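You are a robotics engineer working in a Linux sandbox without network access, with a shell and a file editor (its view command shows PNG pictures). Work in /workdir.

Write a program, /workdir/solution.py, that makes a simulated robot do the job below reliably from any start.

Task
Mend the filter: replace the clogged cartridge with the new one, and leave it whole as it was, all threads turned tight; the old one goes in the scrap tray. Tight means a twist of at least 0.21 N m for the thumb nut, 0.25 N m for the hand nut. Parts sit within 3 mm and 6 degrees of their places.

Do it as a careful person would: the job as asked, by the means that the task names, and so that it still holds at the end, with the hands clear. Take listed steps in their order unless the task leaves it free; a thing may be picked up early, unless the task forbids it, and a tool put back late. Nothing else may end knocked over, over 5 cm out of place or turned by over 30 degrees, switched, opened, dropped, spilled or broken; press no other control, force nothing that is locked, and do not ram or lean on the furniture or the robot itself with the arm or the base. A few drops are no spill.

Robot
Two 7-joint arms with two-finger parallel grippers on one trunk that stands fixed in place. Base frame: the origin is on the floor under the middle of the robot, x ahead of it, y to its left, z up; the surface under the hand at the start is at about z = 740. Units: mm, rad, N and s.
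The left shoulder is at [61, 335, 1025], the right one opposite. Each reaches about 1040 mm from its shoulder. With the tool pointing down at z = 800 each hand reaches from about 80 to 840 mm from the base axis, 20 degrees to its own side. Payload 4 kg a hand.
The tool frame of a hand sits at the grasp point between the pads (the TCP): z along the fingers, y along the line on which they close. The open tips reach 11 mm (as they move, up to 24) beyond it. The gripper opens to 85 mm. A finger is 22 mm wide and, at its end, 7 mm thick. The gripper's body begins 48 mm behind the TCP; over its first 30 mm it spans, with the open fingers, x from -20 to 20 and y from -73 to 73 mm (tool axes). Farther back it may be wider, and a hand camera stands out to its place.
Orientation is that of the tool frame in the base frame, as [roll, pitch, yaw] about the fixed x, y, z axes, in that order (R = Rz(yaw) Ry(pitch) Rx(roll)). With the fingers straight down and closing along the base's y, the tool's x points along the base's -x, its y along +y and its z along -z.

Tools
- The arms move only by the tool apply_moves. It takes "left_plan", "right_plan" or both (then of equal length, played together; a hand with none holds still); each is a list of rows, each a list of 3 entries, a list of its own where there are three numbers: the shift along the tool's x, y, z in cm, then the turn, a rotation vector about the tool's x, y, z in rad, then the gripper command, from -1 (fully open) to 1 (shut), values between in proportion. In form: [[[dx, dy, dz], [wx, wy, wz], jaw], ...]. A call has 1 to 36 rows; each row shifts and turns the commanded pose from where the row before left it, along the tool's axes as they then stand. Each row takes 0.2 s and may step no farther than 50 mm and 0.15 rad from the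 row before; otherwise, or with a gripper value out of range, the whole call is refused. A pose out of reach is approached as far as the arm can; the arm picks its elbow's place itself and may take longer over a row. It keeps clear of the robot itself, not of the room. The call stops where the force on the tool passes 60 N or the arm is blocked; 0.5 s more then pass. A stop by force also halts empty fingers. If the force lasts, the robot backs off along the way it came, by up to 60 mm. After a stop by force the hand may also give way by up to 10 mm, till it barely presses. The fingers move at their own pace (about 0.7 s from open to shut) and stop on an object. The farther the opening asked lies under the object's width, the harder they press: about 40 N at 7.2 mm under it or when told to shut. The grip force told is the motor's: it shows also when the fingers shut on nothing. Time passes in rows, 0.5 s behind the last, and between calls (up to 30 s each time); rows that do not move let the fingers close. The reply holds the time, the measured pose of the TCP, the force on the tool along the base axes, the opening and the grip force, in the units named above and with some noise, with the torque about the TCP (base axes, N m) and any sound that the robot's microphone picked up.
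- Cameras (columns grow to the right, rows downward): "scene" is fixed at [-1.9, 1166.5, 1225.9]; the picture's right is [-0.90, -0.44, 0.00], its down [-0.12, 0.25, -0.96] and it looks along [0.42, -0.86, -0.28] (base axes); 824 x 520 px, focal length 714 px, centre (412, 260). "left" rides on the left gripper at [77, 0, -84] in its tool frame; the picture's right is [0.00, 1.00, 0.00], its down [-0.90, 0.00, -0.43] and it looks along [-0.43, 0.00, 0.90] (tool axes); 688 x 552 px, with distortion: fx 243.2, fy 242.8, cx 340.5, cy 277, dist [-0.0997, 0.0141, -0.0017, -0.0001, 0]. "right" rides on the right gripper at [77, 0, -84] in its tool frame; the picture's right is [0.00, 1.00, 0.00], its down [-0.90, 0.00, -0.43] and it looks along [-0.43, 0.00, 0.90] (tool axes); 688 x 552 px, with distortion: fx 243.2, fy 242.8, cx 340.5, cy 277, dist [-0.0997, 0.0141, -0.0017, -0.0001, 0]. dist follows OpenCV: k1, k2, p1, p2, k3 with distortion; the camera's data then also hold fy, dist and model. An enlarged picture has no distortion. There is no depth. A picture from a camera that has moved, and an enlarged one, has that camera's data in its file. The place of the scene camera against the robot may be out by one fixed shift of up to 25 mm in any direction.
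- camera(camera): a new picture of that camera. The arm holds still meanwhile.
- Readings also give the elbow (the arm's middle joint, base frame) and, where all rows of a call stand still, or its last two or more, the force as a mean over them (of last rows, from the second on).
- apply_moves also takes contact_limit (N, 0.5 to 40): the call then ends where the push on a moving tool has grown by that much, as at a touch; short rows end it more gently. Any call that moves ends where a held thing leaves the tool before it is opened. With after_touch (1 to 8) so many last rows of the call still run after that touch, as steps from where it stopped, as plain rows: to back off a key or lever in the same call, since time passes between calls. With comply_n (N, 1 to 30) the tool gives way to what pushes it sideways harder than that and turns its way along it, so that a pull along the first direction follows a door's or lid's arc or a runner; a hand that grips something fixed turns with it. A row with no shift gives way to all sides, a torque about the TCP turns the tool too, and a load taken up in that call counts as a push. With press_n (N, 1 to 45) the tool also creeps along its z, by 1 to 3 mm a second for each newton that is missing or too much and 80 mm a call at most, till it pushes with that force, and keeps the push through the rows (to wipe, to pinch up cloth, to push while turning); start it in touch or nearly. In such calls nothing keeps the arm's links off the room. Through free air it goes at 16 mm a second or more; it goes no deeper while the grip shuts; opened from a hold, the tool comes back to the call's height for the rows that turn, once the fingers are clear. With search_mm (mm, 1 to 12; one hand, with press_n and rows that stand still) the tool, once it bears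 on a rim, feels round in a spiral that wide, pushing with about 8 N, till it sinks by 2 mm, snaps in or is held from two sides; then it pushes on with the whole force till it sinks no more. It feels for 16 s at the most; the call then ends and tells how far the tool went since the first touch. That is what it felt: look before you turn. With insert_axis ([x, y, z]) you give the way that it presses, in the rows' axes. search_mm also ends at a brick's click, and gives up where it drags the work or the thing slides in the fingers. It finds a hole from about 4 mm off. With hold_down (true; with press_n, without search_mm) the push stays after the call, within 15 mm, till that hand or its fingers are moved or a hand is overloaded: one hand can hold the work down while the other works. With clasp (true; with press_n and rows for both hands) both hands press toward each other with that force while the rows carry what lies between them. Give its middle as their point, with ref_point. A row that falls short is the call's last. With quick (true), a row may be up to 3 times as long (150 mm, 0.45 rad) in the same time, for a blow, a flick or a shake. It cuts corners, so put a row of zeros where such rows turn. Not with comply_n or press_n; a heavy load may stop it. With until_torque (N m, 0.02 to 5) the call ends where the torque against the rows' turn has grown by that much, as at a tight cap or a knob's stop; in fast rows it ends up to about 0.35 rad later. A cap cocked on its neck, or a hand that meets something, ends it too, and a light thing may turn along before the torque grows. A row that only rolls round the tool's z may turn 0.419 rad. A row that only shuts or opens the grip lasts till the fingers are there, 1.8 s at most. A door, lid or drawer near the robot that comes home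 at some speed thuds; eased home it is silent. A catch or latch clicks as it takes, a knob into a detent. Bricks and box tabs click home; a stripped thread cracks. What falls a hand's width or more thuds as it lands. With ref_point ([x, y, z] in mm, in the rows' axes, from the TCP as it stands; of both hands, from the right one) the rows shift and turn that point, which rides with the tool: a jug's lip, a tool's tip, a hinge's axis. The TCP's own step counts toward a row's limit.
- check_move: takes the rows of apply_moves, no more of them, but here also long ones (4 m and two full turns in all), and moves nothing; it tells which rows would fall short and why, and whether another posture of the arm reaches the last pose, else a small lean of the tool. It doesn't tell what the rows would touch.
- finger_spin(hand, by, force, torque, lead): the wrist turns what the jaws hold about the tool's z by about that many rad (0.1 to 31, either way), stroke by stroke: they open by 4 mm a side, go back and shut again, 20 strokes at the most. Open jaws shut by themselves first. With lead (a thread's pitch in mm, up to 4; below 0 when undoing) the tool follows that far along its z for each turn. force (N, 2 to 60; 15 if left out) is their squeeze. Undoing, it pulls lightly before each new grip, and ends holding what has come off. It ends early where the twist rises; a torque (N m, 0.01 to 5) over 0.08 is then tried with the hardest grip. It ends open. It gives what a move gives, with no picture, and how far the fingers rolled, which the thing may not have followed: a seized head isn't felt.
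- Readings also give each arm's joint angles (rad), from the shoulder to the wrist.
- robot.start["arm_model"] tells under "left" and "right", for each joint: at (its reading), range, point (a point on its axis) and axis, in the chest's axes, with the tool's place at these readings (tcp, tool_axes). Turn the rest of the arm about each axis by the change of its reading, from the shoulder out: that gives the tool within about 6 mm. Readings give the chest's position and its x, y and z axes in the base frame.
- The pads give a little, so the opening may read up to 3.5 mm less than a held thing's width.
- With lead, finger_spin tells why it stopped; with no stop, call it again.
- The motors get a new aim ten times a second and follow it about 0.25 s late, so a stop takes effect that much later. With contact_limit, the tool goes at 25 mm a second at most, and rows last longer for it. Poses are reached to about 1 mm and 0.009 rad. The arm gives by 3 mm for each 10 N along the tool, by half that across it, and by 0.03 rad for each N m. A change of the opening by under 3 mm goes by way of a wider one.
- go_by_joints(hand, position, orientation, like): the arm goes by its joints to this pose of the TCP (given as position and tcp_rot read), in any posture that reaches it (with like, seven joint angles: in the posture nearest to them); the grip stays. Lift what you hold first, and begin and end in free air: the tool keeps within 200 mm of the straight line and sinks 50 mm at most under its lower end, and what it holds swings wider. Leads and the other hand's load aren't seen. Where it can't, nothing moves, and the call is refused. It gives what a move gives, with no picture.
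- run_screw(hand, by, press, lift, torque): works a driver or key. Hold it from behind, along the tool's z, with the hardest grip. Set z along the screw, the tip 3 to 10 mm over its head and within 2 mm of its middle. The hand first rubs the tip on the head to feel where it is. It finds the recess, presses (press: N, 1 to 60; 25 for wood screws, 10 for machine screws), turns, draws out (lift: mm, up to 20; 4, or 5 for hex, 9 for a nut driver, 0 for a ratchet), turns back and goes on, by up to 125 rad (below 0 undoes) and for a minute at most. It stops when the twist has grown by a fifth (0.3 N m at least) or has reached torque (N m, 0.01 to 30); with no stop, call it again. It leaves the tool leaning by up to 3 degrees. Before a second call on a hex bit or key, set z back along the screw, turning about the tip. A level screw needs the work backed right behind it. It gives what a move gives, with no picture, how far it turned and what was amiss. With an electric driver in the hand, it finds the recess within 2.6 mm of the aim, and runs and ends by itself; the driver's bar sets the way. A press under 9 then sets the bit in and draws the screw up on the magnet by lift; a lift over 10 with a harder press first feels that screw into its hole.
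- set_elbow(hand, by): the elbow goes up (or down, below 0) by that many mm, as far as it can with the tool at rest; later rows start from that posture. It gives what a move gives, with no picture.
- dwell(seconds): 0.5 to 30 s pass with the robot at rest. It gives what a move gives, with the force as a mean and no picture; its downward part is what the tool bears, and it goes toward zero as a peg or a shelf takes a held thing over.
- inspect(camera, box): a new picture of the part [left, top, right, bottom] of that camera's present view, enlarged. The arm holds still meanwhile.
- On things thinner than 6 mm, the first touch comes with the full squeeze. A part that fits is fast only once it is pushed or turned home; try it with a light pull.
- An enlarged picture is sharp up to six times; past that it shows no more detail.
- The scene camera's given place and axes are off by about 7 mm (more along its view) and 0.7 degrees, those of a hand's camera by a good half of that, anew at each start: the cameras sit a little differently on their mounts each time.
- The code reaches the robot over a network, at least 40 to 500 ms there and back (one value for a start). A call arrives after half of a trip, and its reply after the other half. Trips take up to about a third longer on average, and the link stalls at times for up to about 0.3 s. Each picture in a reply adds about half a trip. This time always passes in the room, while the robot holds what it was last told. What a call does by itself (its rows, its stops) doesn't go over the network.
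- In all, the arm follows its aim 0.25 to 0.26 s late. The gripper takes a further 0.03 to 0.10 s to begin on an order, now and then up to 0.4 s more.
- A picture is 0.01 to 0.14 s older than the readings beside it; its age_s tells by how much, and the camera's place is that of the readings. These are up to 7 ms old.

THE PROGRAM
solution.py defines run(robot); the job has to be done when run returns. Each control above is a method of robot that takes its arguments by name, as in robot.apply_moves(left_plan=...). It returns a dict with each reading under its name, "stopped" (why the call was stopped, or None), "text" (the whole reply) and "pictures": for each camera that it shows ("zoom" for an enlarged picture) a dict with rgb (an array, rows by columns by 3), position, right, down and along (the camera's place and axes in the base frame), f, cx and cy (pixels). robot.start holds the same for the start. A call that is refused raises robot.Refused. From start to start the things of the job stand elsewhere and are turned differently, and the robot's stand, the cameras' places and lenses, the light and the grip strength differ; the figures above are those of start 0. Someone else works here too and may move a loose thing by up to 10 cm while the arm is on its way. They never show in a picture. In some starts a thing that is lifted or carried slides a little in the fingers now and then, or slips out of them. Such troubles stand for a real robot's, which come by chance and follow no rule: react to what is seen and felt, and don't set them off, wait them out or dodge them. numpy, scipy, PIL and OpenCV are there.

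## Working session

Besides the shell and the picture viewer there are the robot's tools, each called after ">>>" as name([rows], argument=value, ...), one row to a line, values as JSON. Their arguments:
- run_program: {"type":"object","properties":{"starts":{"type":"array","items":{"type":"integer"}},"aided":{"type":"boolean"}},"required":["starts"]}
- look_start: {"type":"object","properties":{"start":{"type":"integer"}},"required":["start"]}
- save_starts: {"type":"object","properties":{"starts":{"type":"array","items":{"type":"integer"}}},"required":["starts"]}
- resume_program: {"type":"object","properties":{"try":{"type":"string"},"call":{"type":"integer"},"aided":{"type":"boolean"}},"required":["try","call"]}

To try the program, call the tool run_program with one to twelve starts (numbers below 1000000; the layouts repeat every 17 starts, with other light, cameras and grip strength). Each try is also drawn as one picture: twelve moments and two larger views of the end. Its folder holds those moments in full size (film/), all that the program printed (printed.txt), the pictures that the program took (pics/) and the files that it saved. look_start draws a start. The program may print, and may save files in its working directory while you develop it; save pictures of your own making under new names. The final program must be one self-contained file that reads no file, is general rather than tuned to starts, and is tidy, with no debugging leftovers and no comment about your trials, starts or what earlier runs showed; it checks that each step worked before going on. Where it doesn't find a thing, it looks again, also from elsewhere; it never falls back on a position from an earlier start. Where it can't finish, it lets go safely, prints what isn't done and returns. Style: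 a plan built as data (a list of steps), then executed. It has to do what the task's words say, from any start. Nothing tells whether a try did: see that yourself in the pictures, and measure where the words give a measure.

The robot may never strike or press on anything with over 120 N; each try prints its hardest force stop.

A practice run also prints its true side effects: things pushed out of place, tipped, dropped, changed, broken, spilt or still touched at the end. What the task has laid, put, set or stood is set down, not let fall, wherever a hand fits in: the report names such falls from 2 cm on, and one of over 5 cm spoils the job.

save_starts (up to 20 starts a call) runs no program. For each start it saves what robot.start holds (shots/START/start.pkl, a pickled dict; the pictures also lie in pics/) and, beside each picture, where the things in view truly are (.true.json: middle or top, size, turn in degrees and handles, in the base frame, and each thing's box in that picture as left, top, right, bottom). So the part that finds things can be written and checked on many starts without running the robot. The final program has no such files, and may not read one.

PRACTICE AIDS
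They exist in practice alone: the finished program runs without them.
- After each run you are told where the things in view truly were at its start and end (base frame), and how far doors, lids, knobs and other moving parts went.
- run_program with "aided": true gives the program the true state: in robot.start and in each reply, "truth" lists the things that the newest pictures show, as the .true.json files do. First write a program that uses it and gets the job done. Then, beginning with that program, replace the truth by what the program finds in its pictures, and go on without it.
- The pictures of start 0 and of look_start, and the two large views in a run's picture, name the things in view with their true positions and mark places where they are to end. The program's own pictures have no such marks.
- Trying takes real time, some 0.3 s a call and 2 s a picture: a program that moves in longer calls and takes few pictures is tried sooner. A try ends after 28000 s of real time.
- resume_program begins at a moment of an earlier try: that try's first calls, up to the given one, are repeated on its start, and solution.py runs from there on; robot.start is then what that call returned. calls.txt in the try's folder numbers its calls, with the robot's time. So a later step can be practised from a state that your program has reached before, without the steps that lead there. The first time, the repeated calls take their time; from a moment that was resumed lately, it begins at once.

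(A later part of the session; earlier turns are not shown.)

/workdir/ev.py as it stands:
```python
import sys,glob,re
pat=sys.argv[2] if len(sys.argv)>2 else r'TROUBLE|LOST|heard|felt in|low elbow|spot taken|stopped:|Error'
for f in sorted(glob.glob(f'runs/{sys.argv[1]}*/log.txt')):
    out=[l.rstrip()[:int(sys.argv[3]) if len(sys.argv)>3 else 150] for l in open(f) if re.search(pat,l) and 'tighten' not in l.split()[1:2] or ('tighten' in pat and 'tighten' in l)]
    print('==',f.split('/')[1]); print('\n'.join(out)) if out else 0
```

```bash
cd /workdir; python3 ev.py 020 'DROP|TRACKED|MISSED|RECOVERED|FAILED|Error|regrip' 135 | sed 's/array//g; s/np.float64//g; s/  */ /g'
```

```text
== 020_start44
[364/162] TRACKED sealing washer [438.48 312.96 745. ] up [0. 0. 1.] err [ 0.48 -1.04 0. ] tilt 0 from axis 224
[364/162] RECOVERED sealing washer (([438., 314., 745.]), 0) in 35
[672/296] DROP clamp bar row 3 of 5 foot 176 from axis 30
[746/348] TRACKED clamp bar [439.3 89.73 841. ] up [0. 0. 1.] err [ 0.3 -0.27 0. ] tilt 0 from axis 1
[746/348] RECOVERED clamp bar (([439., 90., 841.]), 0) in 63
[841/400] DROP clogged cartridge row 0 of 4 foot 94 from axis 36
[937/456] TRACKED clogged cartridge [455.2 122.32 801. ] up [-0. -0. -1.] err [ 0.2 -0.68 -3. ] tilt 0 from axis 37
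[937/456] RECOVERED clogged cartridge (([455., 123., 804.]), 0) in 86
[1154/597] DROP thumb nut row 2 of 3 foot 193 from axis 0
[1270/660] TRACKED thumb nut [462.41 118.99 855. ] up [0. 0. 1.] err [ 0.41 -1.01 1. ] tilt 0 from axis 37
[1283/667] regrip 30.0 [463.76 119.34 870.94] [194.7 5. ] [562.38 257.79 764.94] [171.21 5. ] [ 0. -0. 1.]
[1357/713] TRACKED thumb nut [561.74 256.67 749. ] up [0. 0. 1.] err [-0.26 -1.33 1. ] tilt 0 from axis 208
[1365/716] RECOVERED thumb nut (([562., 258., 748.]), 0) in 199
[1660/842] DROP sealing washer row 1 of 3 foot 20 from axis 169
[1699/870] TRACKED sealing washer [437.22 277.25 745. ] up [0. 0. 1.] err [ 0.22 -0.75 0. ] tilt 0 from axis 189
[1699/870] RECOVERED sealing washer (([437., 278., 745.]), 0) in 30
== 020_start45
[599/295] DROP clogged cartridge row 3 of 4 foot 193 from axis 36
[694/360] TRACKED clogged cartridge [383.95 124.75 801. ] up [-0. -0. -1.] err [-0.05 0.75 -3. ] tilt 0 from axis 36
[694/360] RECOVERED clogged cartridge (([384., 124., 804.]), 0) in 87
[777/425] DROP new cartridge row 0 of 3 foot 20 from axis 190
[813/453] TRACKED new cartridge [428.31 317.02 775. ] up [-0. -0. -1.] err [ 0.31 1.02 -3. ] tilt 0 from axis 228
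[813/453] RECOVERED new cartridge (([428., 316., 778.]), 0) in 26
[894/518] DROP clamp bar row 5 of 6 foot 62 from axis 125
[930/547] TRACKED clamp bar [440.54 244.4 745. ] up [0. 0. 1.] err [0.54 0.4 0. ] tilt 0 from axis 159
[938/550] regrip 24.0 [440.54 244.4 764. ] [108.35 0. ] [528. 603. 764.] [209.67 0. ] [0. 0. 1.]
[997/593] TRACKED clamp bar [528.93 602.69 745. ] up [0. 0. 1.] err [-0.07 0.69 0. ] tilt 0 from axis 528
[997/593] RECOVERED clamp bar (([529., 602., 745.]), 0) in 92
[1329/765] DROP sealing washer row 0 of 2 foot 126 from axis 123
[1364/793] TRACKED sealing washer [446.38 203.24 749.78] up [0.54 0.19 0.82] err [ 0.38 0.24 -0.22] tilt 25 from axis 123
[1372/796] regrip 28.0 [457.41 207.08 766.32] [199.19 15. ] [384.06 288.04 765.25] [214.78 -20.02] [-0. 0. 1.]
[1428/836] TRACKED sealing washer [384.58 288.72 745. ] up [0. 0. 1.] err [0.58 0.72 0. ] tilt 0 from axis 199
[1428/836] RECOVERED sealing washer (([384., 288., 745.]), 0) in 91
[1508/900] DROP hand nut row 1 of 4 foot 128 from axis 115
[1546/928] TRACKED hand nut [485.53 153.31 750. ] up [0. 0. 1.] err [-0.47 0.31 0. ] tilt 0 from axis 109
[1560/935] regrip 38.0 [490.45 153.18 768.35] [178.48 15. ] [553.74 199.71 768.35] [164.75 15. ] [-0. 0. 1.]
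[1618/978] TRACKED hand nut [547.49 202.15 750. ] up [0. 0. 1.] err [0.49 0.15 0. ] tilt 0 from axis 187
[1626/981] RECOVERED hand nut (([547., 202., 750.]), 0) in 108
== 020_start46
[593/304] DROP clogged cartridge row 0 of 3 foot 134 from axis 31
[837/461] MISSED clogged cartridge (([360., 43., 784.]), 90)
[872/495] FAILED scrap clogged cartridge (([360., 43., 784.]), 90)
[895/519] DROP new cartridge row 1 of 5 foot 20 from axis 194
[943/556] TRACKED new cartridge [399.62 243.32 758. ] up [ 0.31 -0.95 0. ] err [-1.38 4.32 0. ] tilt 90 from axis 180
[956/562] regrip 36.0 [401.74 236.77 767.83] [107.91 35. ] [494.37 622.04 781.88] [191.51 -55. ] [-0. 0. 1.]
[1056/621] TRACKED new cartridge [504.59 625.2 775. ] up [0. 0. 1.] err [-0.41 1.2 -3. ] tilt 0 from axis 577
[1056/621] RECOVERED new cartridge (([505., 624., 778.]), 0) in 155
[1178/700] TRACKED new cartridge [371.98 265.65 775. ] up [-0. -0. -1.] err [-0.02 0.65 -3. ] tilt 0 from axis 205
[1178/700] RECOVERED new cartridge (([372., 265., 778.]), 0) in 43
[1285/773] TRACKED new cartridge [369.62 266.81 775. ] up [-0. -0. -1.] err [ 0.62 0.81 -3. ] tilt 0 from axis 206
[1285/773] RECOVERED new cartridge (([369., 266., 778.]), 0) in 42
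[1399/848] TRACKED new cartridge [369.98 269.33 775. ] up [-0. -0. -1.] err [-0.02 1.33 -3. ] tilt 0 from axis 208
[1399/848] RECOVERED new cartridge (([370., 268., 778.]), 0) in 44
[1509/922] TRACKED new cartridge [370.41 265.11 775. ] up [-0. -0. -1.] err [ 0.41 1.11 -3. ] tilt 0 from axis 204
[1509/922] RECOVERED new cartridge (([370., 264., 778.]), 0) in 44
[1542/950] FAILED put_on new cartridge (([364., 89., 835.]), 2)
[1908/1132] DROP sealing washer row 2 of 3 foot 192 from axis 0
[1973/1177] TRACKED sealing washer [401.93 161.42 761.04] up [-0.28 -0.96 0.03] err [-0.07 1.42 -0.96] tilt 90 from axis 103
[1984/1180] regrip 28.0 [403.06 165.36 772.32] [ 74. -20.] [477.32 273.73 765.4 ] [ 85.14 -18.17] [-0.08 -1. 0. ]
[2044/1223] TRACKED sealing washer [478.17 270.66 754. ] up [0.08 1. 0. ] err [1.17 1.66 0. ] tilt 90 from axis 230
[2056/1229] regrip 28.0 [476.98 256.33 768.26] [85.25 25. ] [562.87 74.65 759.37] [239.98 -65. ] [-0. 0. 1.]
[2110/1264] TRACKED sealing washer [571.41 88.16 745. ] up [0. 0. 1.] err [0.41 1.16 0. ] tilt 180 from axis 191
[2110/1264] RECOVERED sealing washer (([571., 87., 745.]), 180) in 194
== 020_start47
[294/129] DROP sealing washer row 2 of 3 foot 192 from axis 117
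[365/175] TRACKED sealing washer [530.85 107.11 751. ] up [0. 0. 1.] err [ 0.85 -0.89 -2. ] tilt 180 from axis 85
[464/231] TRACKED sealing washer [530.69 107.18 752.11] up [-0.11 0.15 0.98] err [ 0.69 -0.82 -0.89] tilt 180 from axis 85
[475/234] regrip 28.0 [534.97 117.9 768.74] [ 68.24 -55. ] [565.3 541.64 761.63] [202.16 -55. ] [-0. -0. 1.]
[554/282] TRACKED sealing washer [578.25 545.49 745. ] up [0. 0. 1.] err [ 48.25 437.49 -8. ] tilt 180 from axis 85
[554/282] RECOVERED sealing washer (([530., 108., 753.]), 180) in 171
[599/312] DROP filter cover row 4 of 8 foot 135 from axis 0
[669/370] TRACKED filter cover [499.31 30.06 884. ] up [0. 0. 1.] err [1.31 0.06 0.5 ] tilt 0 from axis 10
[680/373] regrip 44.0 [499.31 30.06 900. ] [145.26 0. ] [615. 372. 874.] [183.77 0. ] [0. 0. 1.]
[925/518] MISSED filter cover (([498. , 30. , 883.5]), 0)
[967/552] FAILED take_off filter cover (([498. , 30. , 883.5]), 0)
[1157/619] DROP thumb nut row 0 of 1 foot 62 from axis 298
[1199/647] TRACKED thumb nut [455.15 316.52 749. ] up [0. 0. 1.] err [ -42.85 286.52 -105. ] tilt 0 from axis 1
[1211/654] regrip 30.0 [454.61 317.8 764.94] [112.81 -5. ] [442.62 389.8 764.94] [188.07 -5. ] [-0. 0. 1.]
[1271/697] TRACKED thumb nut [444.13 388.46 749. ] up [0. 0. 1.] err [ -53.87 358.46 -105. ] tilt 0 from axis 1
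[1281/700] RECOVERED thumb nut (([498., 30., 854.]), 0) in 112
[1730/947] DROP sealing washer row 1 of 2 foot 20 from axis 523
[1776/975] TRACKED sealing washer [578.38 545.91 745. ] up [0. 0. 1.] err [ 0.38 -0.09 0. ] tilt 180 from axis 523
[1776/975] RECOVERED sealing washer (([578., 546., 745.]), 180) in 34
[1877/1043] TRACKED sealing washer [462.59 225.05 745. ] up [0. 0. 1.] err [ -36.41 195.05 -195. ] tilt 180 from axis 1
[1877/1043] RECOVERED sealing washer (([499., 30., 940.]), 180) in 31
[1976/1115] TRACKED sealing washer [462.88 225.02 745. ] up [0. 0. 1.] err [ -36.12 196.02 -194. ] tilt 179 from axis 0
[1976/1115] RECOVERED sealing washer (([499., 29., 939.]), 179) in 30
[2080/1188] TRACKED sealing washer [463.53 223.85 745. ] up [0. 0. 1.] err [ -34.47 193.85 -194. ] tilt 180 from axis 1
[2080/1188] RECOVERED sealing washer (([498., 30., 939.]), 180) in 30
[2183/1257] TRACKED sealing washer [463.55 224.18 745. ] up [0. 0. 1.] err [ -34.45 194.18 -193. ] tilt 180 from axis 1
[2183/1257] RECOVERED sealing washer (([498., 30., 938.]), 180) in 29
[2225/1286] FAILED put_on sealing washer (([499., 30., 938.]), 180)
== 020_start48
[486/219] DROP thumb nut row 0 of 1 foot 62 from axis 327
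[524/247] TRACKED thumb nut [375.8 381.6 749. ] up [0. 0. 1.] err [ 1.8 -0.4 1. ] tilt 0 from axis 321
[538/254] regrip 30.0 [376.21 382.93 764.94] [252.8 5. ] [412.1 612.86 764.94] [218.2 5. ] [0. 0. 1.]
[588/292] TRACKED thumb nut [412.95 612.13 749. ] up [0. 0. 1.] err [0.95 0.13 1. ] tilt 0 from axis 554
[598/295] RECOVERED thumb nut (([412., 612., 748.]), 0) in 101
[625/318] DROP clamp bar row 4 of 5 foot 193 from axis 30
[682/370] TRACKED clamp bar [327.16 64.65 841. ] up [0. 0. 1.] err [ 1.16 -0.35 0. ] tilt 0 from axis 1
[682/370] RECOVERED clamp bar (([326., 65., 841.]), 0) in 47
[860/515] DROP clamp bar row 0 of 4 foot 193 from axis 88
[904/551] TRACKED clamp bar [325.15 174.23 750.17] up [-0.01 0.18 0.98] err [ 1.15 0.23 -0.83] tilt 8 from axis 109
[911/554] regrip 24.0 [359.06 155.02 773.28] [150.46 35. ] [397.22 519.67 768.1 ] [208.62 35. ] [0. 0. 1.]
[953/587] TRACKED clamp bar [325.3 174.31 750.09] up [-0.05 0.13 0.99] err [ 1.3 0.31 -0.91] tilt 8 from axis 109
[963/590] regrip 24.0 [359.04 154.86 773.55] [150.05 35. ] [397.18 519.66 768.46] [208.62 35. ] [0. 0. 1.]
[1009/626] TRACKED clamp bar [325.14 174.26 750.55] up [-0.07 0.09 0.99] err [ 1.14 0.26 -0.45] tilt 8 from axis 109
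[1018/629] regrip 24.0 [358.92 154.85 773.81] [150.13 35. ] [397.2 519.67 768.26] [208.62 35. ] [0. 0. 1.]
[1062/663] TRACKED clamp bar [325.34 174.22 749.91] up [-0.06 0.11 0.99] err [ 1.34 0.22 -1.09] tilt 8 from axis 109
[1071/666] regrip 24.0 [359.14 154.81 772.98] [150.13 35. ] [397.22 519.68 768.07] [208.62 35. ] [0. 0. 1.]
[1118/701] TRACKED clamp bar [324.89 174.13 749.96] up [-0.02 0.21 0.98] err [ 0.89 0.13 -1.04] tilt 8 from axis 109
[1125/704] regrip 24.0 [358.69 154.88 773.79] [150.33 35. ] [397.14 519.63 768.83] [208.62 35. ] [0. 0. 1.]
[1142/714] FAILED put_on clamp bar (([324., 174., 751.]), 8)
[1170/737] DROP thumb nut row 1 of 6 foot 20 from axis 479
[1208/766] TRACKED thumb nut [408.87 587.44 749. ] up [0. 0. 1.] err [1.87 0.44 1. ] tilt 0 from axis 529
[1216/769] RECOVERED thumb nut (([407., 587., 748.]), 0) in 35
== 020_start49
[314/157] DROP filter cover row 0 of 8 foot 57 from axis 0
[424/243] TRACKED filter cover [410.35 27.13 880.95] up [-0.06 0.07 1. ] err [-0.65 -0.87 -2.55] tilt 0 from axis 1
[433/246] regrip 44.0 [410.35 27.13 896.95] [138.72 0. ] [411. 372. 874.] [185.96 0. ] [0. 0. 1.]
[603/354] TRACKED filter cover [411.18 372.78 858. ] up [0. 0. 1.] err [-1.82 0.78 0.5 ] tilt 0 from axis 344
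[603/354] RECOVERED filter cover (([413. , 372. , 857.5]), 0) in 281
[887/488] DROP clogged cartridge row 3 of 4 foot 193 from axis 36
[985/553] TRACKED clogged cartridge [392.92 59.67 801. ] up [-0. -0. -1.] err [-1.08 -0.33 -3. ] tilt 0 from axis 36
[985/553] RECOVERED clogged cartridge (([394., 60., 804.]), 0) in 91
[1116/655] DROP clamp bar row 1 of 7 foot 188 from axis 313
[1152/684] TRACKED clamp bar [543.73 299.57 745. ] up [0. 0. 1.] err [-1.27 -0.43 0. ] tilt 180 from axis 304
[1158/687] regrip 24.0 [543.73 299.57 764. ] [207.46 0. ] [501. 570. 764.] [207.98 0. ] [0. 0. 1.]
[1209/724] TRACKED clamp bar [500.18 569.2 745. ] up [0. 0. 1.] err [-0.82 -0.8 0. ] tilt 180 from axis 550
[1209/724] RECOVERED clamp bar (([501., 570., 745.]), 180) in 84
[1324/805] TRACKED clamp bar [500.75 569.95 745. ] up [0. 0. 1.] err [-0.25 -1.05 0. ] tilt 180 from axis 551
[1324/805] RECOVERED clamp bar (([501., 571., 745.]), 180) in 34
[1437/889] TRACKED clamp bar [501.16 570.4 745. ] up [0. 0. 1.] err [-0.84 -0.6 0. ] tilt 180 from axis 551
[1437/889] RECOVERED clamp bar (([502., 571., 745.]), 180) in 30
[1548/975] DROP thumb nut row 6 of 8 foot 188 from axis 149
[1586/1003] TRACKED thumb nut [564.15 152.17 749. ] up [0. 0. 1.] err [-0.85 -0.83 1. ] tilt 180 from axis 200
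[1598/1010] regrip 30.0 [556.86 154.82 764.65] [160.06 -50. ] [497.88 203.62 762.76] [100.6 40. ] [-0.18 0.98 0. ]
[1652/1044] TRACKED thumb nut [492.36 221.31 755. ] up [-0.15 0.99 -0. ] err [-0.64 0.31 -1. ] tilt 90 from axis 210
[1663/1050] regrip 30.0 [492.36 221.31 767. ] [98.63 0. ] [516. 516. 767.] [115.64 0. ] [-0.43 0.9 -0. ]
[1723/1093] TRACKED thumb nut [514.14 515.43 755. ] up [-0.44 0.9 0. ] err [-0.86 0.43 -1. ] tilt 90 from axis 498
[1735/1099] regrip 30.0 [508.19 527.47 768.44] [116.32 -45. ] [502.14 207.62 762.44] [122.08 45. ] [ 0. -0. 1.]
[1794/1140] TRACKED thumb nut [493.98 218.76 749. ] up [0. 0. 1.] err [-1.02 -0.24 1. ] tilt 0 from axis 209
[1802/1143] RECOVERED thumb nut (([495., 219., 748.]), 0) in 244
[2030/1241] DROP filter cover row 0 of 4 foot 95 from axis 162
[2180/1334] TRACKED filter cover [364.26 182.32 854.57] up [-0.13 0.12 0.99] err [ 0.26 -0.68 -2.93] tilt 0 from axis 162
[2190/1337] regrip 44.0 [364.26 182.32 870.57] [153.36 0. ] [480. 351. 874.] [182.14 0. ] [0. 0. 1.]
[2288/1405] TRACKED filter cover [477.59 351.39 858. ] up [0. 0. 1.] err [-1.41 0.39 0.5 ] tilt 0 from axis 330
[2288/1405] RECOVERED filter cover (([479. , 351. , 857.5]), 0) in 249
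== 020_start50
[312/165] DROP filter cover row 3 of 5 foot 193 from axis 128
[538/305] MISSED filter cover (([-2325., 2528., 62.]), 90)
[565/330] FAILED take_off filter cover (([-2325., 2528., 62.]), 90)
[834/456] DROP clogged cartridge row 1 of 4 foot 127 from axis 36
[910/511] TRACKED clogged cartridge [431.37 181.74 801. ] up [0. 0. 1.] err [-0.63 0.74 -3. ] tilt 0 from axis 36
[910/511] RECOVERED clogged cartridge (([432., 181., 804.]), 0) in 66
[1251/754] MISSED new cartridge (([-31., 288., 18.]), 90)
[1277/779] FAILED put_on new cartridge (([-31., 288., 18.]), 90)
[1438/900] TRACKED clamp bar [423.24 147.14 837.25] up [0.01 0.21 0.98] err [-0.76 1.14 -0.75] tilt 10 from axis 1
[1446/903] regrip 24.0 [424.81 153.81 856.3 ] [ 76.71 -40. ] [394.12 377.41 764.05] [254.11 -40. ] [ 0. -0. 1.]
[1518/940] TRACKED clamp bar [397.25 384.79 745. ] up [0. 0. 1.] err [-0.75 -0.21 0. ] tilt 0 from axis 240
[1518/940] RECOVERED clamp bar (([398., 385., 745.]), 0) in 189
[1852/1088] DROP sealing washer row 1 of 2 foot 192 from axis 2
[1882/1115] TRACKED sealing washer [423.44 145.94 863.48] up [-0.07 -0.06 1. ] err [-0.56 0.94 -0.52] tilt 0 from axis 2
[1891/1118] regrip 28.0 [423.44 145.94 882.48] [153.12 0. ] [423. 345. 764.] [182.77 0. ] [0. 0. 1.]
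[1946/1164] TRACKED sealing washer [422.64 344.67 745. ] up [0. 0. 1.] err [-0.36 -0.33 0. ] tilt 0 from axis 198
[1946/1164] RECOVERED sealing washer (([423., 345., 745.]), 0) in 88
[2034/1232] TRACKED sealing washer [423.36 343.72 745. ] up [0. 0. 1.] err [-0.64 -0.28 0. ] tilt 0 from axis 198
[2034/1232] RECOVERED sealing washer (([424., 344., 745.]), 0) in 23
[2127/1299] TRACKED sealing washer [421.14 344.21 745. ] up [0. 0. 1.] err [-0.86 0.21 0. ] tilt 0 from axis 198
[2127/1299] RECOVERED sealing washer (([422., 344., 745.]), 0) in 27
[2208/1365] TRACKED sealing washer [422.09 344.68 745. ] up [0. 0. 1.] err [-0.91 -0.32 0. ] tilt 0 from axis 199
[2208/1365] RECOVERED sealing washer (([423., 345., 745.]), 0) in 26
[2255/1402] FAILED put_on sealing washer (([424., 147., 938.]), 0)
== 020_start51
[307/133] DROP sealing washer row 0 of 4 foot 104 from axis 164
[347/161] TRACKED sealing washer [485.38 312.19 745. ] up [0. 0. 1.] err [ 1.38 -0.81 0. ] tilt 180 from axis 149
[347/161] RECOVERED sealing washer (([484., 313., 745.]), 180) in 31
[614/270] DROP thumb nut row 0 of 2 foot 41 from axis 281
[658/298] TRACKED thumb nut [412.55 444.33 749. ] up [0. 0. 1.] err [ 1.55 -0.67 1. ] tilt 0 from axis 281
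[671/305] regrip 30.0 [411.29 444.93 764.94] [154.48 -5. ] [400.76 506.37 764.94] [206.98 -5. ] [0. 0. 1.]
[734/346] TRACKED thumb nut [402.42 504.67 749. ] up [0. 0. 1.] err [ 0.42 -0.33 1. ] tilt 0 from axis 342
[743/349] RECOVERED thumb nut (([402., 505., 748.]), 0) in 116
[798/384] DROP clamp bar row 0 of 2 foot 83 from axis 287
[844/413] TRACKED clamp bar [426.5 461.28 745. ] up [0. 0. 1.] err [ 1.5 -0.72 0. ] tilt 0 from axis 297
[853/416] regrip 24.0 [426.5 461.28 764. ] [255.05 0. ] [396. 630. 764.] [221.59 0. ] [0. 0. 1.]
[917/459] TRACKED clamp bar [396.54 628.28 745. ] up [0. 0. 1.] err [0.54 0.28 0. ] tilt 0 from axis 465
[917/459] RECOVERED clamp bar (([396., 628., 745.]), 0) in 106
[1082/567] DROP clamp bar row 0 of 2 foot 20 from axis 457
[1127/596] TRACKED clamp bar [398.57 628.81 745. ] up [0. 0. 1.] err [ 1.57 -0.19 0. ] tilt 0 from axis 466
[1127/596] RECOVERED clamp bar (([397., 629., 745.]), 0) in 36
[1519/782] DROP sealing washer row 0 of 3 foot 193 from axis 37
[1736/885] MISSED sealing washer (([463., 209., 879.]), 0)
[1775/913] FAILED put_on sealing washer (([463., 209., 879.]), 0)
== 020_start52
[260/100] DROP hand nut row 0 of 2 foot 41 from axis 302
[308/128] TRACKED hand nut [491.58 496.41 747.19] up [-0.03 0.06 1. ] err [ 1.58 0.41 -2.81] tilt 0 from axis 311
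[319/131] RECOVERED hand nut (([490., 496., 750.]), 0) in 45
[403/188] DROP filter cover row 3 of 8 foot 116 from axis 0
[539/274] TRACKED filter cover [412.46 195.71 884. ] up [0. 0. 1.] err [ 0.46 -0.29 0.5 ] tilt 0 from axis 1
[539/274] RECOVERED filter cover (([412. , 196. , 883.5]), 0) in 128
[920/452] DROP clogged cartridge row 0 of 1 foot 104 from axis 72
[1020/507] TRACKED clogged cartridge [364.6 62.54 758. ] up [-0.23 -0.97 -0. ] err [2.6 3.54 0. ] tilt 90 from axis 145
[1032/510] regrip 36.0 [363.02 55.84 767.83] [76.74 35. ] [510.53 649.99 781.88] [149.5 -55. ] [0. 0. 1.]
[1113/556] TRACKED clogged cartridge [521.06 644.95 775. ] up [-0. -0. -1.] err [ 0.06 -0.05 -3. ] tilt 0 from axis 463
[1113/556] RECOVERED clogged cartridge (([521., 645., 778.]), 0) in 184
[1229/629] DROP new cartridge row 1 of 2 foot 61 from axis 132
[1271/657] TRACKED new cartridge [378.9 341.44 758. ] up [-0.96 0.29 -0. ] err [ 3.9 -1.56 0. ] tilt 90 from axis 153
[1280/660] regrip 36.0 [378.9 341.44 764. ] [163.12 0. ] [513. 351. 764.] [268.21 0. ] [-0.03 -1. -0. ]
[1342/695] TRACKED new cartridge [518.68 351.18 758. ] up [-0.03 -1. -0. ] err [0.68 3.18 0. ] tilt 90 from axis 186
[1358/701] regrip 36.0 [518.45 344.3 767.83] [88.15 35. ] [510.53 649.99 781.88] [149.5 -55. ] [0. 0. 1.]
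[1448/747] TRACKED new cartridge [519.8 644.79 775. ] up [0. 0. 1.] err [ 0.8 -0.21 -3. ] tilt 0 from axis 463
[1448/747] RECOVERED new cartridge (([519., 645., 778.]), 0) in 209
[1563/821] DROP clamp bar row 1 of 4 foot 193 from axis 61
[1620/859] TRACKED clamp bar [441.73 295.86 748.96] up [0.08 0.06 1. ] err [ 1.73 -0.14 -2.04] tilt 173 from axis 105
[1631/862] regrip 24.0 [460.13 299.6 767.59] [191.51 -15. ] [370.62 792.48 763.63] [235.56 -15. ] [-0. 0. 1.]
[1704/905] TRACKED clamp bar [358.47 775.38 745.19] up [ 0.1 -0.05 0.99] err [0.47 0.38 0.19] tilt 180 from axis 583
[1704/905] RECOVERED clamp bar (([358., 775., 745.]), 180) in 133
== 020_start53
[718/383] TRACKED new cartridge [449.21 27.98 775. ] up [0. 0. 1.] err [ 0.21 0.98 -3. ] tilt 0 from axis 163
[718/383] RECOVERED new cartridge (([449., 27., 778.]), 0) in 47
[796/446] DROP clamp bar row 0 of 2 foot 20 from axis 488
[843/475] TRACKED clamp bar [508.8 593.52 745. ] up [0. 0. 1.] err [-0.2 -0.48 0. ] tilt 0 from axis 547
[843/475] RECOVERED clamp bar (([509., 594., 745.]), 0) in 34
== 020_start54
[331/162] DROP filter cover row 7 of 8 foot 193 from axis 0
[398/221] TRACKED filter cover [392.91 186.58 884. ] up [0. 0. 1.] err [-0.09 -0.42 0.5 ] tilt 0 from axis 1
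[398/221] RECOVERED filter cover (([393. , 187. , 883.5]), 0) in 58
[731/389] DROP clogged cartridge row 3 of 4 foot 193 from axis 36
[959/518] MISSED clogged cartridge (([350., 204., 789.]), 81)
[1001/552] FAILED scrap clogged cartridge (([350., 204., 789.]), 81)
[1091/617] DROP clamp bar row 0 of 1 foot 193 from axis 118
[1132/646] TRACKED clamp bar [462.97 249.6 751. ] up [0. 0. 1.] err [-0.03 -1.4 -2. ] tilt 0 from axis 96
[1141/649] regrip 24.0 [490.85 230.13 770. ] [145.08 0. ] [484.03 625.24 764. ] [214.47 0. ] [0. 0. 1.]
[1204/694] TRACKED clamp bar [455.9 603.76 745. ] up [0. 0. 1.] err [ 0.9 -1.24 0. ] tilt 0 from axis 423
[1204/694] RECOVERED clamp bar (([455., 605., 745.]), 0) in 102
[1577/886] TRACKED filter cover [372.63 402.25 858.28] up [ 0.76 -0.05 -0.65] err [-0.37 -0.75 0.78] tilt 0 from axis 217
[1623/917] TRACKED filter cover [372.84 402.15 858. ] up [0. 0. 1.] err [-0.16 -0.85 0.5 ] tilt 0 from axis 217
[1623/917] RECOVERED filter cover (([373. , 403. , 857.5]), 0) in 28
[1673/949] FAILED put_on filter cover (([ 393. , 186. , 1049.5]), 0)
[1702/970] DROP filter cover row 0 of 2 foot 20 from axis 196
[1765/1012] TRACKED filter cover [409.47 371.08 858. ] up [0. 0. 1.] err [ 0.47 -0.92 0.5 ] tilt 0 from axis 186
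[1777/1018] regrip 44.0 [409.47 371.08 874. ] [185.89 0. ] [366. 552. 874.] [215.45 0. ] [0. 0. 1.]
[1833/1059] TRACKED filter cover [366.56 550.91 858. ] up [0. 0. 1.] err [ 0.56 -1.09 0.5 ] tilt 0 from axis 366
[1833/1059] RECOVERED filter cover (([366. , 552. , 857.5]), 0) in 114
[1920/1123] TRACKED sealing washer [485.29 361.43 745. ] up [0. 0. 1.] err [ 0.29 -1.57 0. ] tilt 0 from axis 199
[1920/1123] RECOVERED sealing washer (([485., 363., 745.]), 0) in 27
[1966/1157] FAILED put_on sealing washer (([392., 187., 938.]), 0)
[2011/1192] DROP hand nut row 3 of 5 foot 158 from axis 115
[2048/1220] TRACKED hand nut [494.91 149.4 750. ] up [0. 0. 1.] err [-0.09 -0.6 0. ] tilt 0 from axis 109
[2060/1227] regrip 38.0 [493.63 149.95 765.94] [156.8 -5. ] [565.73 111.57 765.94] [156.08 -5. ] [ 0. -0. 1.]
[2121/1268] TRACKED hand nut [565.73 111.11 750. ] up [0. 0. 1.] err [ 0.73 -0.89 0. ] tilt 0 from axis 188
[2130/1271] RECOVERED hand nut (([565., 112., 750.]), 0) in 110
== 020_start55
[357/214] TRACKED new cartridge [231.56 364.77 775. ] up [0. 0. 1.] err [-0.44 -0.23 -3. ] tilt 0 from axis 229
[357/214] RECOVERED new cartridge (([232., 365., 778.]), 0) in 252
[707/433] TRACKED new cartridge [232.35 364.05 775. ] up [-0. -0. -1.] err [ 0.35 -0.95 -3. ] tilt 0 from axis 229
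[707/433] RECOVERED new cartridge (([232., 365., 778.]), 0) in 247
[1059/652] TRACKED new cartridge [232.35 364.63 775. ] up [-0. -0. -1.] err [ 0.35 -0.37 -3. ] tilt 0 from axis 229
[1059/652] RECOVERED new cartridge (([232., 365., 778.]), 0) in 247
[1300/814] TRACKED new cartridge [232.32 365.08 775. ] up [-0. -0. -1.] err [ 0.32 0.08 -3. ] tilt 0 from axis 229
[1300/814] RECOVERED new cartridge (([232., 365., 778.]), 0) in 132
[1551/976] TRACKED new cartridge [232.26 365.61 775. ] up [0. 0. 1.] err [ 0.26 0.61 -3. ] tilt 0 from axis 229
[1551/976] RECOVERED new cartridge (([232., 365., 778.]), 0) in 142
[1654/1057] FAILED survey None None
```

```bash
cd /workdir && sed -n 1,45p runs/020_start55/log.txt | grep -v ' T ' | cut -c1-150; echo; grep -E 'see new|hold|T held' runs/020_start53/log.txt | cut -c1-140 | sed -n 1,30p; echo; grep -E 'hold|TROUBLE' runs/020_start49/log.txt | cut -c1-140;  grep -B8 'come clear' runs/020_start49/log.txt | cut -c1-170; grep -B3 -A3 '\] sealing' runs/020_start49/fine.txt | tail -8 | cut -c1-150
```

```text
[0/0] STEP survey None
[33/18]    see hand nut [361.7 167.5] moved [7.7 2.5] err [ 6.7 -3.5] swell 0.35 share 1.00
[35/20]    see hand nut [361.2 167.8] moved [-0.5  0.3] err [ 6.2 -3.2] swell 0.33 share 1.00
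[37/22]    see hand nut [360.3 168.8] moved [-1.4  1.3] err [ 5.3 -2.2] swell 0.28 share 1.00
[42/24]    see hand nut [350.8 167.7] moved [-10.9   0.2] err [-4.2 -3.3] swell 0.20 share 0.97
[44/26]    see hand nut [349.8 167.1] moved [-11.9  -0.4] err [-5.2 -3.9] swell 0.38 share 1.00
[51/28]    see hand nut [356.  178.6] moved [-5.7 11. ] err [1.  7.6] swell 0.21 share 0.99
[53/30]    see hand nut [355.8 177.6] moved [-5.9 10.1] err [0.8 6.6] swell 0.14 share 0.98
[53/30] calibrated [-5.11  0.6   2.79  0.   -0.01 -0.  ] [354.94 171.64] 0.23 6
[64/38]    see new cartridge NONE
[64/39]    see new cartridge NONE
[64/40]    see new cartridge NONE
[70/45]    see new cartridge NONE
[70/46]    see new cartridge NONE
[70/47]    see new cartridge NONE
[75/51]    see new cartridge NONE
[75/52]    see new cartridge NONE
[75/53]    see new cartridge NONE
[80/57]    see new cartridge NONE
[80/58]    see new cartridge NONE
[80/59]    see new cartridge NONE
[85/63]    see new cartridge NONE
[85/64]    see new cartridge NONE
[85/65]    see new cartridge NONE
[92/69]    see new cartridge NONE
[92/70]    see new cartridge NONE
[92/71]    see new cartridge NONE
[99/75]    see new cartridge NONE
[99/76]    see new cartridge NONE
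[99/77]    see new cartridge NONE
[99/77] TROUBLE the new cartridge does not stand on the table
[99/77] STEP survey None
[110/84]    see hand nut [355.1 171.7] moved [0.1 0. ] err [0.1 0.7] swell 0.09 share 1.00
[138/103]    poses 0.26 [np.float32(0.22), np.float32(0.15), np.float32(0.2), np.float32(0.1), np.float32(0.05), np.float32(0.16)]

[61/38]    see new cartridge [425.6 283.5] moved [-3.4  1.5] err [-0.4 -0.5] swell 0.03 share 1.00
[636/324]    see new cartridge [425.5 283.5] moved [-0.5 -1.5] err [-0.5 -0.5] swell 0.03 share 1.00
[641/327]    see new cartridge [426.  283.6] moved [0.5 0.1] err [ 0.  -0.4] swell -0.21 share 1.00
[653/337]    T held new cartridge [ -0.6   0.3 -41.2] tilt 0 foot -3.2
[653/337]    see new cartridge [603.9  86.9] moved [ 0.7 -3.7] err [ 0.9 -3.1] swell -1.02 share 0.73
[653/337] hold new cartridge [-3.71 -0.15] (-1.02, np.float64(0.73)) 35.1
[666/349]    see new cartridge [449.6  27.2] moved [-0.4  0.2] err [0.6 0.2] swell -0.25 share 1.00
[732/394]    see new cartridge [449.2  27.4] moved [-0.8  0.4] err [0.2 0.4] swell 0.02 share 1.00
[737/397]    see new cartridge [449.5  27.2] moved [ 0.3 -0.2] err [0.5 0.2] swell -0.24 share 0.98
[760/419]    T held new cartridge [ -0.1   0.8 -37.1] tilt 0 foot -0.1
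[760/419]    see new cartridge [604.1  91.1] moved [ 0.3 -0.1] err [1.1 0.1] swell -0.37 share 0.76
[760/419] hold new cartridge [-0.16 -0.29] (-0.37, np.float64(0.76)) 35.3
[766/423]    see new cartridge [604.1  91.4] moved [0.  0.3] err [ 0.1 -0.6] swell -0.21 share 0.82
[773/430]    see new cartridge [603.7  91.6] moved [-3.4 -2.5] err [-0.3 -0.4] swell 0.11 share 1.00
[815/456]    see new cartridge [603.9  91.6] moved [-2.6  2.8] err [-0.1 -0.4] swell 0.14 share 1.00
[857/484]    see new cartridge [603.6  91.3] moved [-3.5  2.5] err [-0.4 -0.7] swell 0.12 share 1.00
[859/488]    see new cartridge [603.7  91.3] moved [-3.  -2.9] err [-0.3 -0.7] swell 0.11 share 0.99
[892/511]    T held clamp bar [ 30.4  -0.6 -21.7] tilt 0 foot -0.7
[892/511] hold clamp bar [-1.31 -0.58] (-0.13, np.float64(0.79)) 24.2
[936/544]    T held thumb nut [ -0.8  -0.5 -18.2] tilt 0 foot -0.2
[936/544] hold thumb nut [-0.66  0.46] (0.0, np.float64(0.96)) 30.5
[1146/622]    T held filter cover [ -0.1   0.2 -70. ] tilt 0 foot -0.5
[1146/622] hold filter cover [-0.26 -0.31] (0.03, np.float64(0.99)) 44.0
[1184/654]    T held sealing washer [  0.5   0.  -20.8] tilt 0 foot -0.3
[1184/654] hold sealing washer [-0.33  0.17] (-0.31, np.float64(1.0)) 28.2
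[1224/685]    T held hand nut [ -0.5   0.2 -13.8] tilt 0 foot -0.8
[1224/685] hold hand nut [-0.53  0.29] (0.06, np.float64(0.9)) 37.6

[317/159] TROUBLE the filter cover slipped out of the fingers
[890/490] TROUBLE the clogged cartridge slipped out of the fingers
[1076/624] hold new cartridge [-0.16  0.7 ] (-0.26, np.float64(0.83)) 35.4
[1120/657] TROUBLE the clamp bar slipped out of the fingers
[1263/763] hold clamp bar [-9.47  0.8 ] (-0.43, np.float64(0.76)) 24.0
[1263/763] TROUBLE the clamp bar has slid in the fingers
[1378/847] hold clamp bar [-11.4    0.09] (-0.55, np.float64(0.68)) 24.0
[1378/847] TROUBLE the clamp bar has slid in the fingers
[1494/931] hold clamp bar [-0.09  0.29] (-0.13, np.float64(0.97)) 24.1
[1552/977] TROUBLE the thumb nut slipped out of the fingers
[1830/1167] hold thumb nut [-0.1  -0.56] (0.07, np.float64(0.96)) 30.9
[2033/1243] TROUBLE the filter cover slipped out of the fingers
[2321/1431] hold filter cover [-1.01  0.5 ] (-0.05, np.float64(0.92)) 43.0
[2362/1461] hold sealing washer [-1.49  0.47] (-0.36, np.float64(0.99)) 27.7
[2393/1470] TROUBLE the hand did not come clear of the sealing washer
[2425/1497] hold hand nut [ 0.72 -0.37] (0.37, np.float64(0.73)) 37.5
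[2336/1442]    see sealing washer [383.1 539.5] moved [-0.9 -0.5] err [-0.9 -0.5] swell -0.36 share 1.00
[2342/1445]    see sealing washer [382.8 539.9] moved [-0.3  0.4] err [-1.2 -0.1] swell -0.26 share 1.00
[2353/1454] carry sealing washer [(20.5, 28), (62.5, 11), (192.5, 11)]
[2362/1461]    T held sealing washer [ -0.3   0.1 -21. ] tilt 1 foot -1.5
[2362/1461]    see sealing washer [410.4  26.8] moved [ 0.5 -1.5] err [ 0.4 -1.2] swell -0.36 share 0.99
[2362/1461] hold sealing washer [-1.49  0.47] (-0.36, np.float64(0.99)) 27.7
[2371/1467] lower sealing washer 912.0 [-1.   0.5  0.4] stopped in row 6 (left hand): the force on the tool changed by as much as w
[2390/1468] felt in 1.0 [-0.68  1.29] [0.62 0.95 7.08] None
[2393/1470] TROUBLE the hand did not come clear of the sealing washer
[2365.9/1464] sealing washer [409.5, 27.5, 957.9] foot 192 27.7 39.7 [0.0, 0.7, -0.4] 
[2367.8/1465] sealing washer [410.1, 26.6, 957.9] foot 192 27.7 39.7 [0.5, 0.4, -0.7] 
[2368.8/1466] sealing washer [409.8, 27.3, 958.9] foot 193 27.7 39.7 [-0.5, -0.4, 0.0] 
[2370.7/1467] sealing washer [410.6, 28.0, 937.5] foot 172 27.7 39.6 [-1.0, 0.5, 0.4] stopped in row 6 (left hand): the force on the tool changed 
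[2390.1/1468] sealing washer [409.3, 28.8, 919.5] foot 154 27.7 40.0 [12.6, -4.6, 7.1] 
[2417.7/1490] hand nut [364.7, 210.4, 783.2] foot 19 37.5 39.1 [0.2, 0.2, -0.7] 
[2418.9/1491] hand nut [378.8, 154.7, 783.8] foot 20 37.5 39.1 [-0.7, 0.0, -0.5] 
[2420.0/1492] hand nut [378.4, 155.2, 825.7] foot 62 37.5 39.5 [-0.4, -0.3, -0.6] 
```

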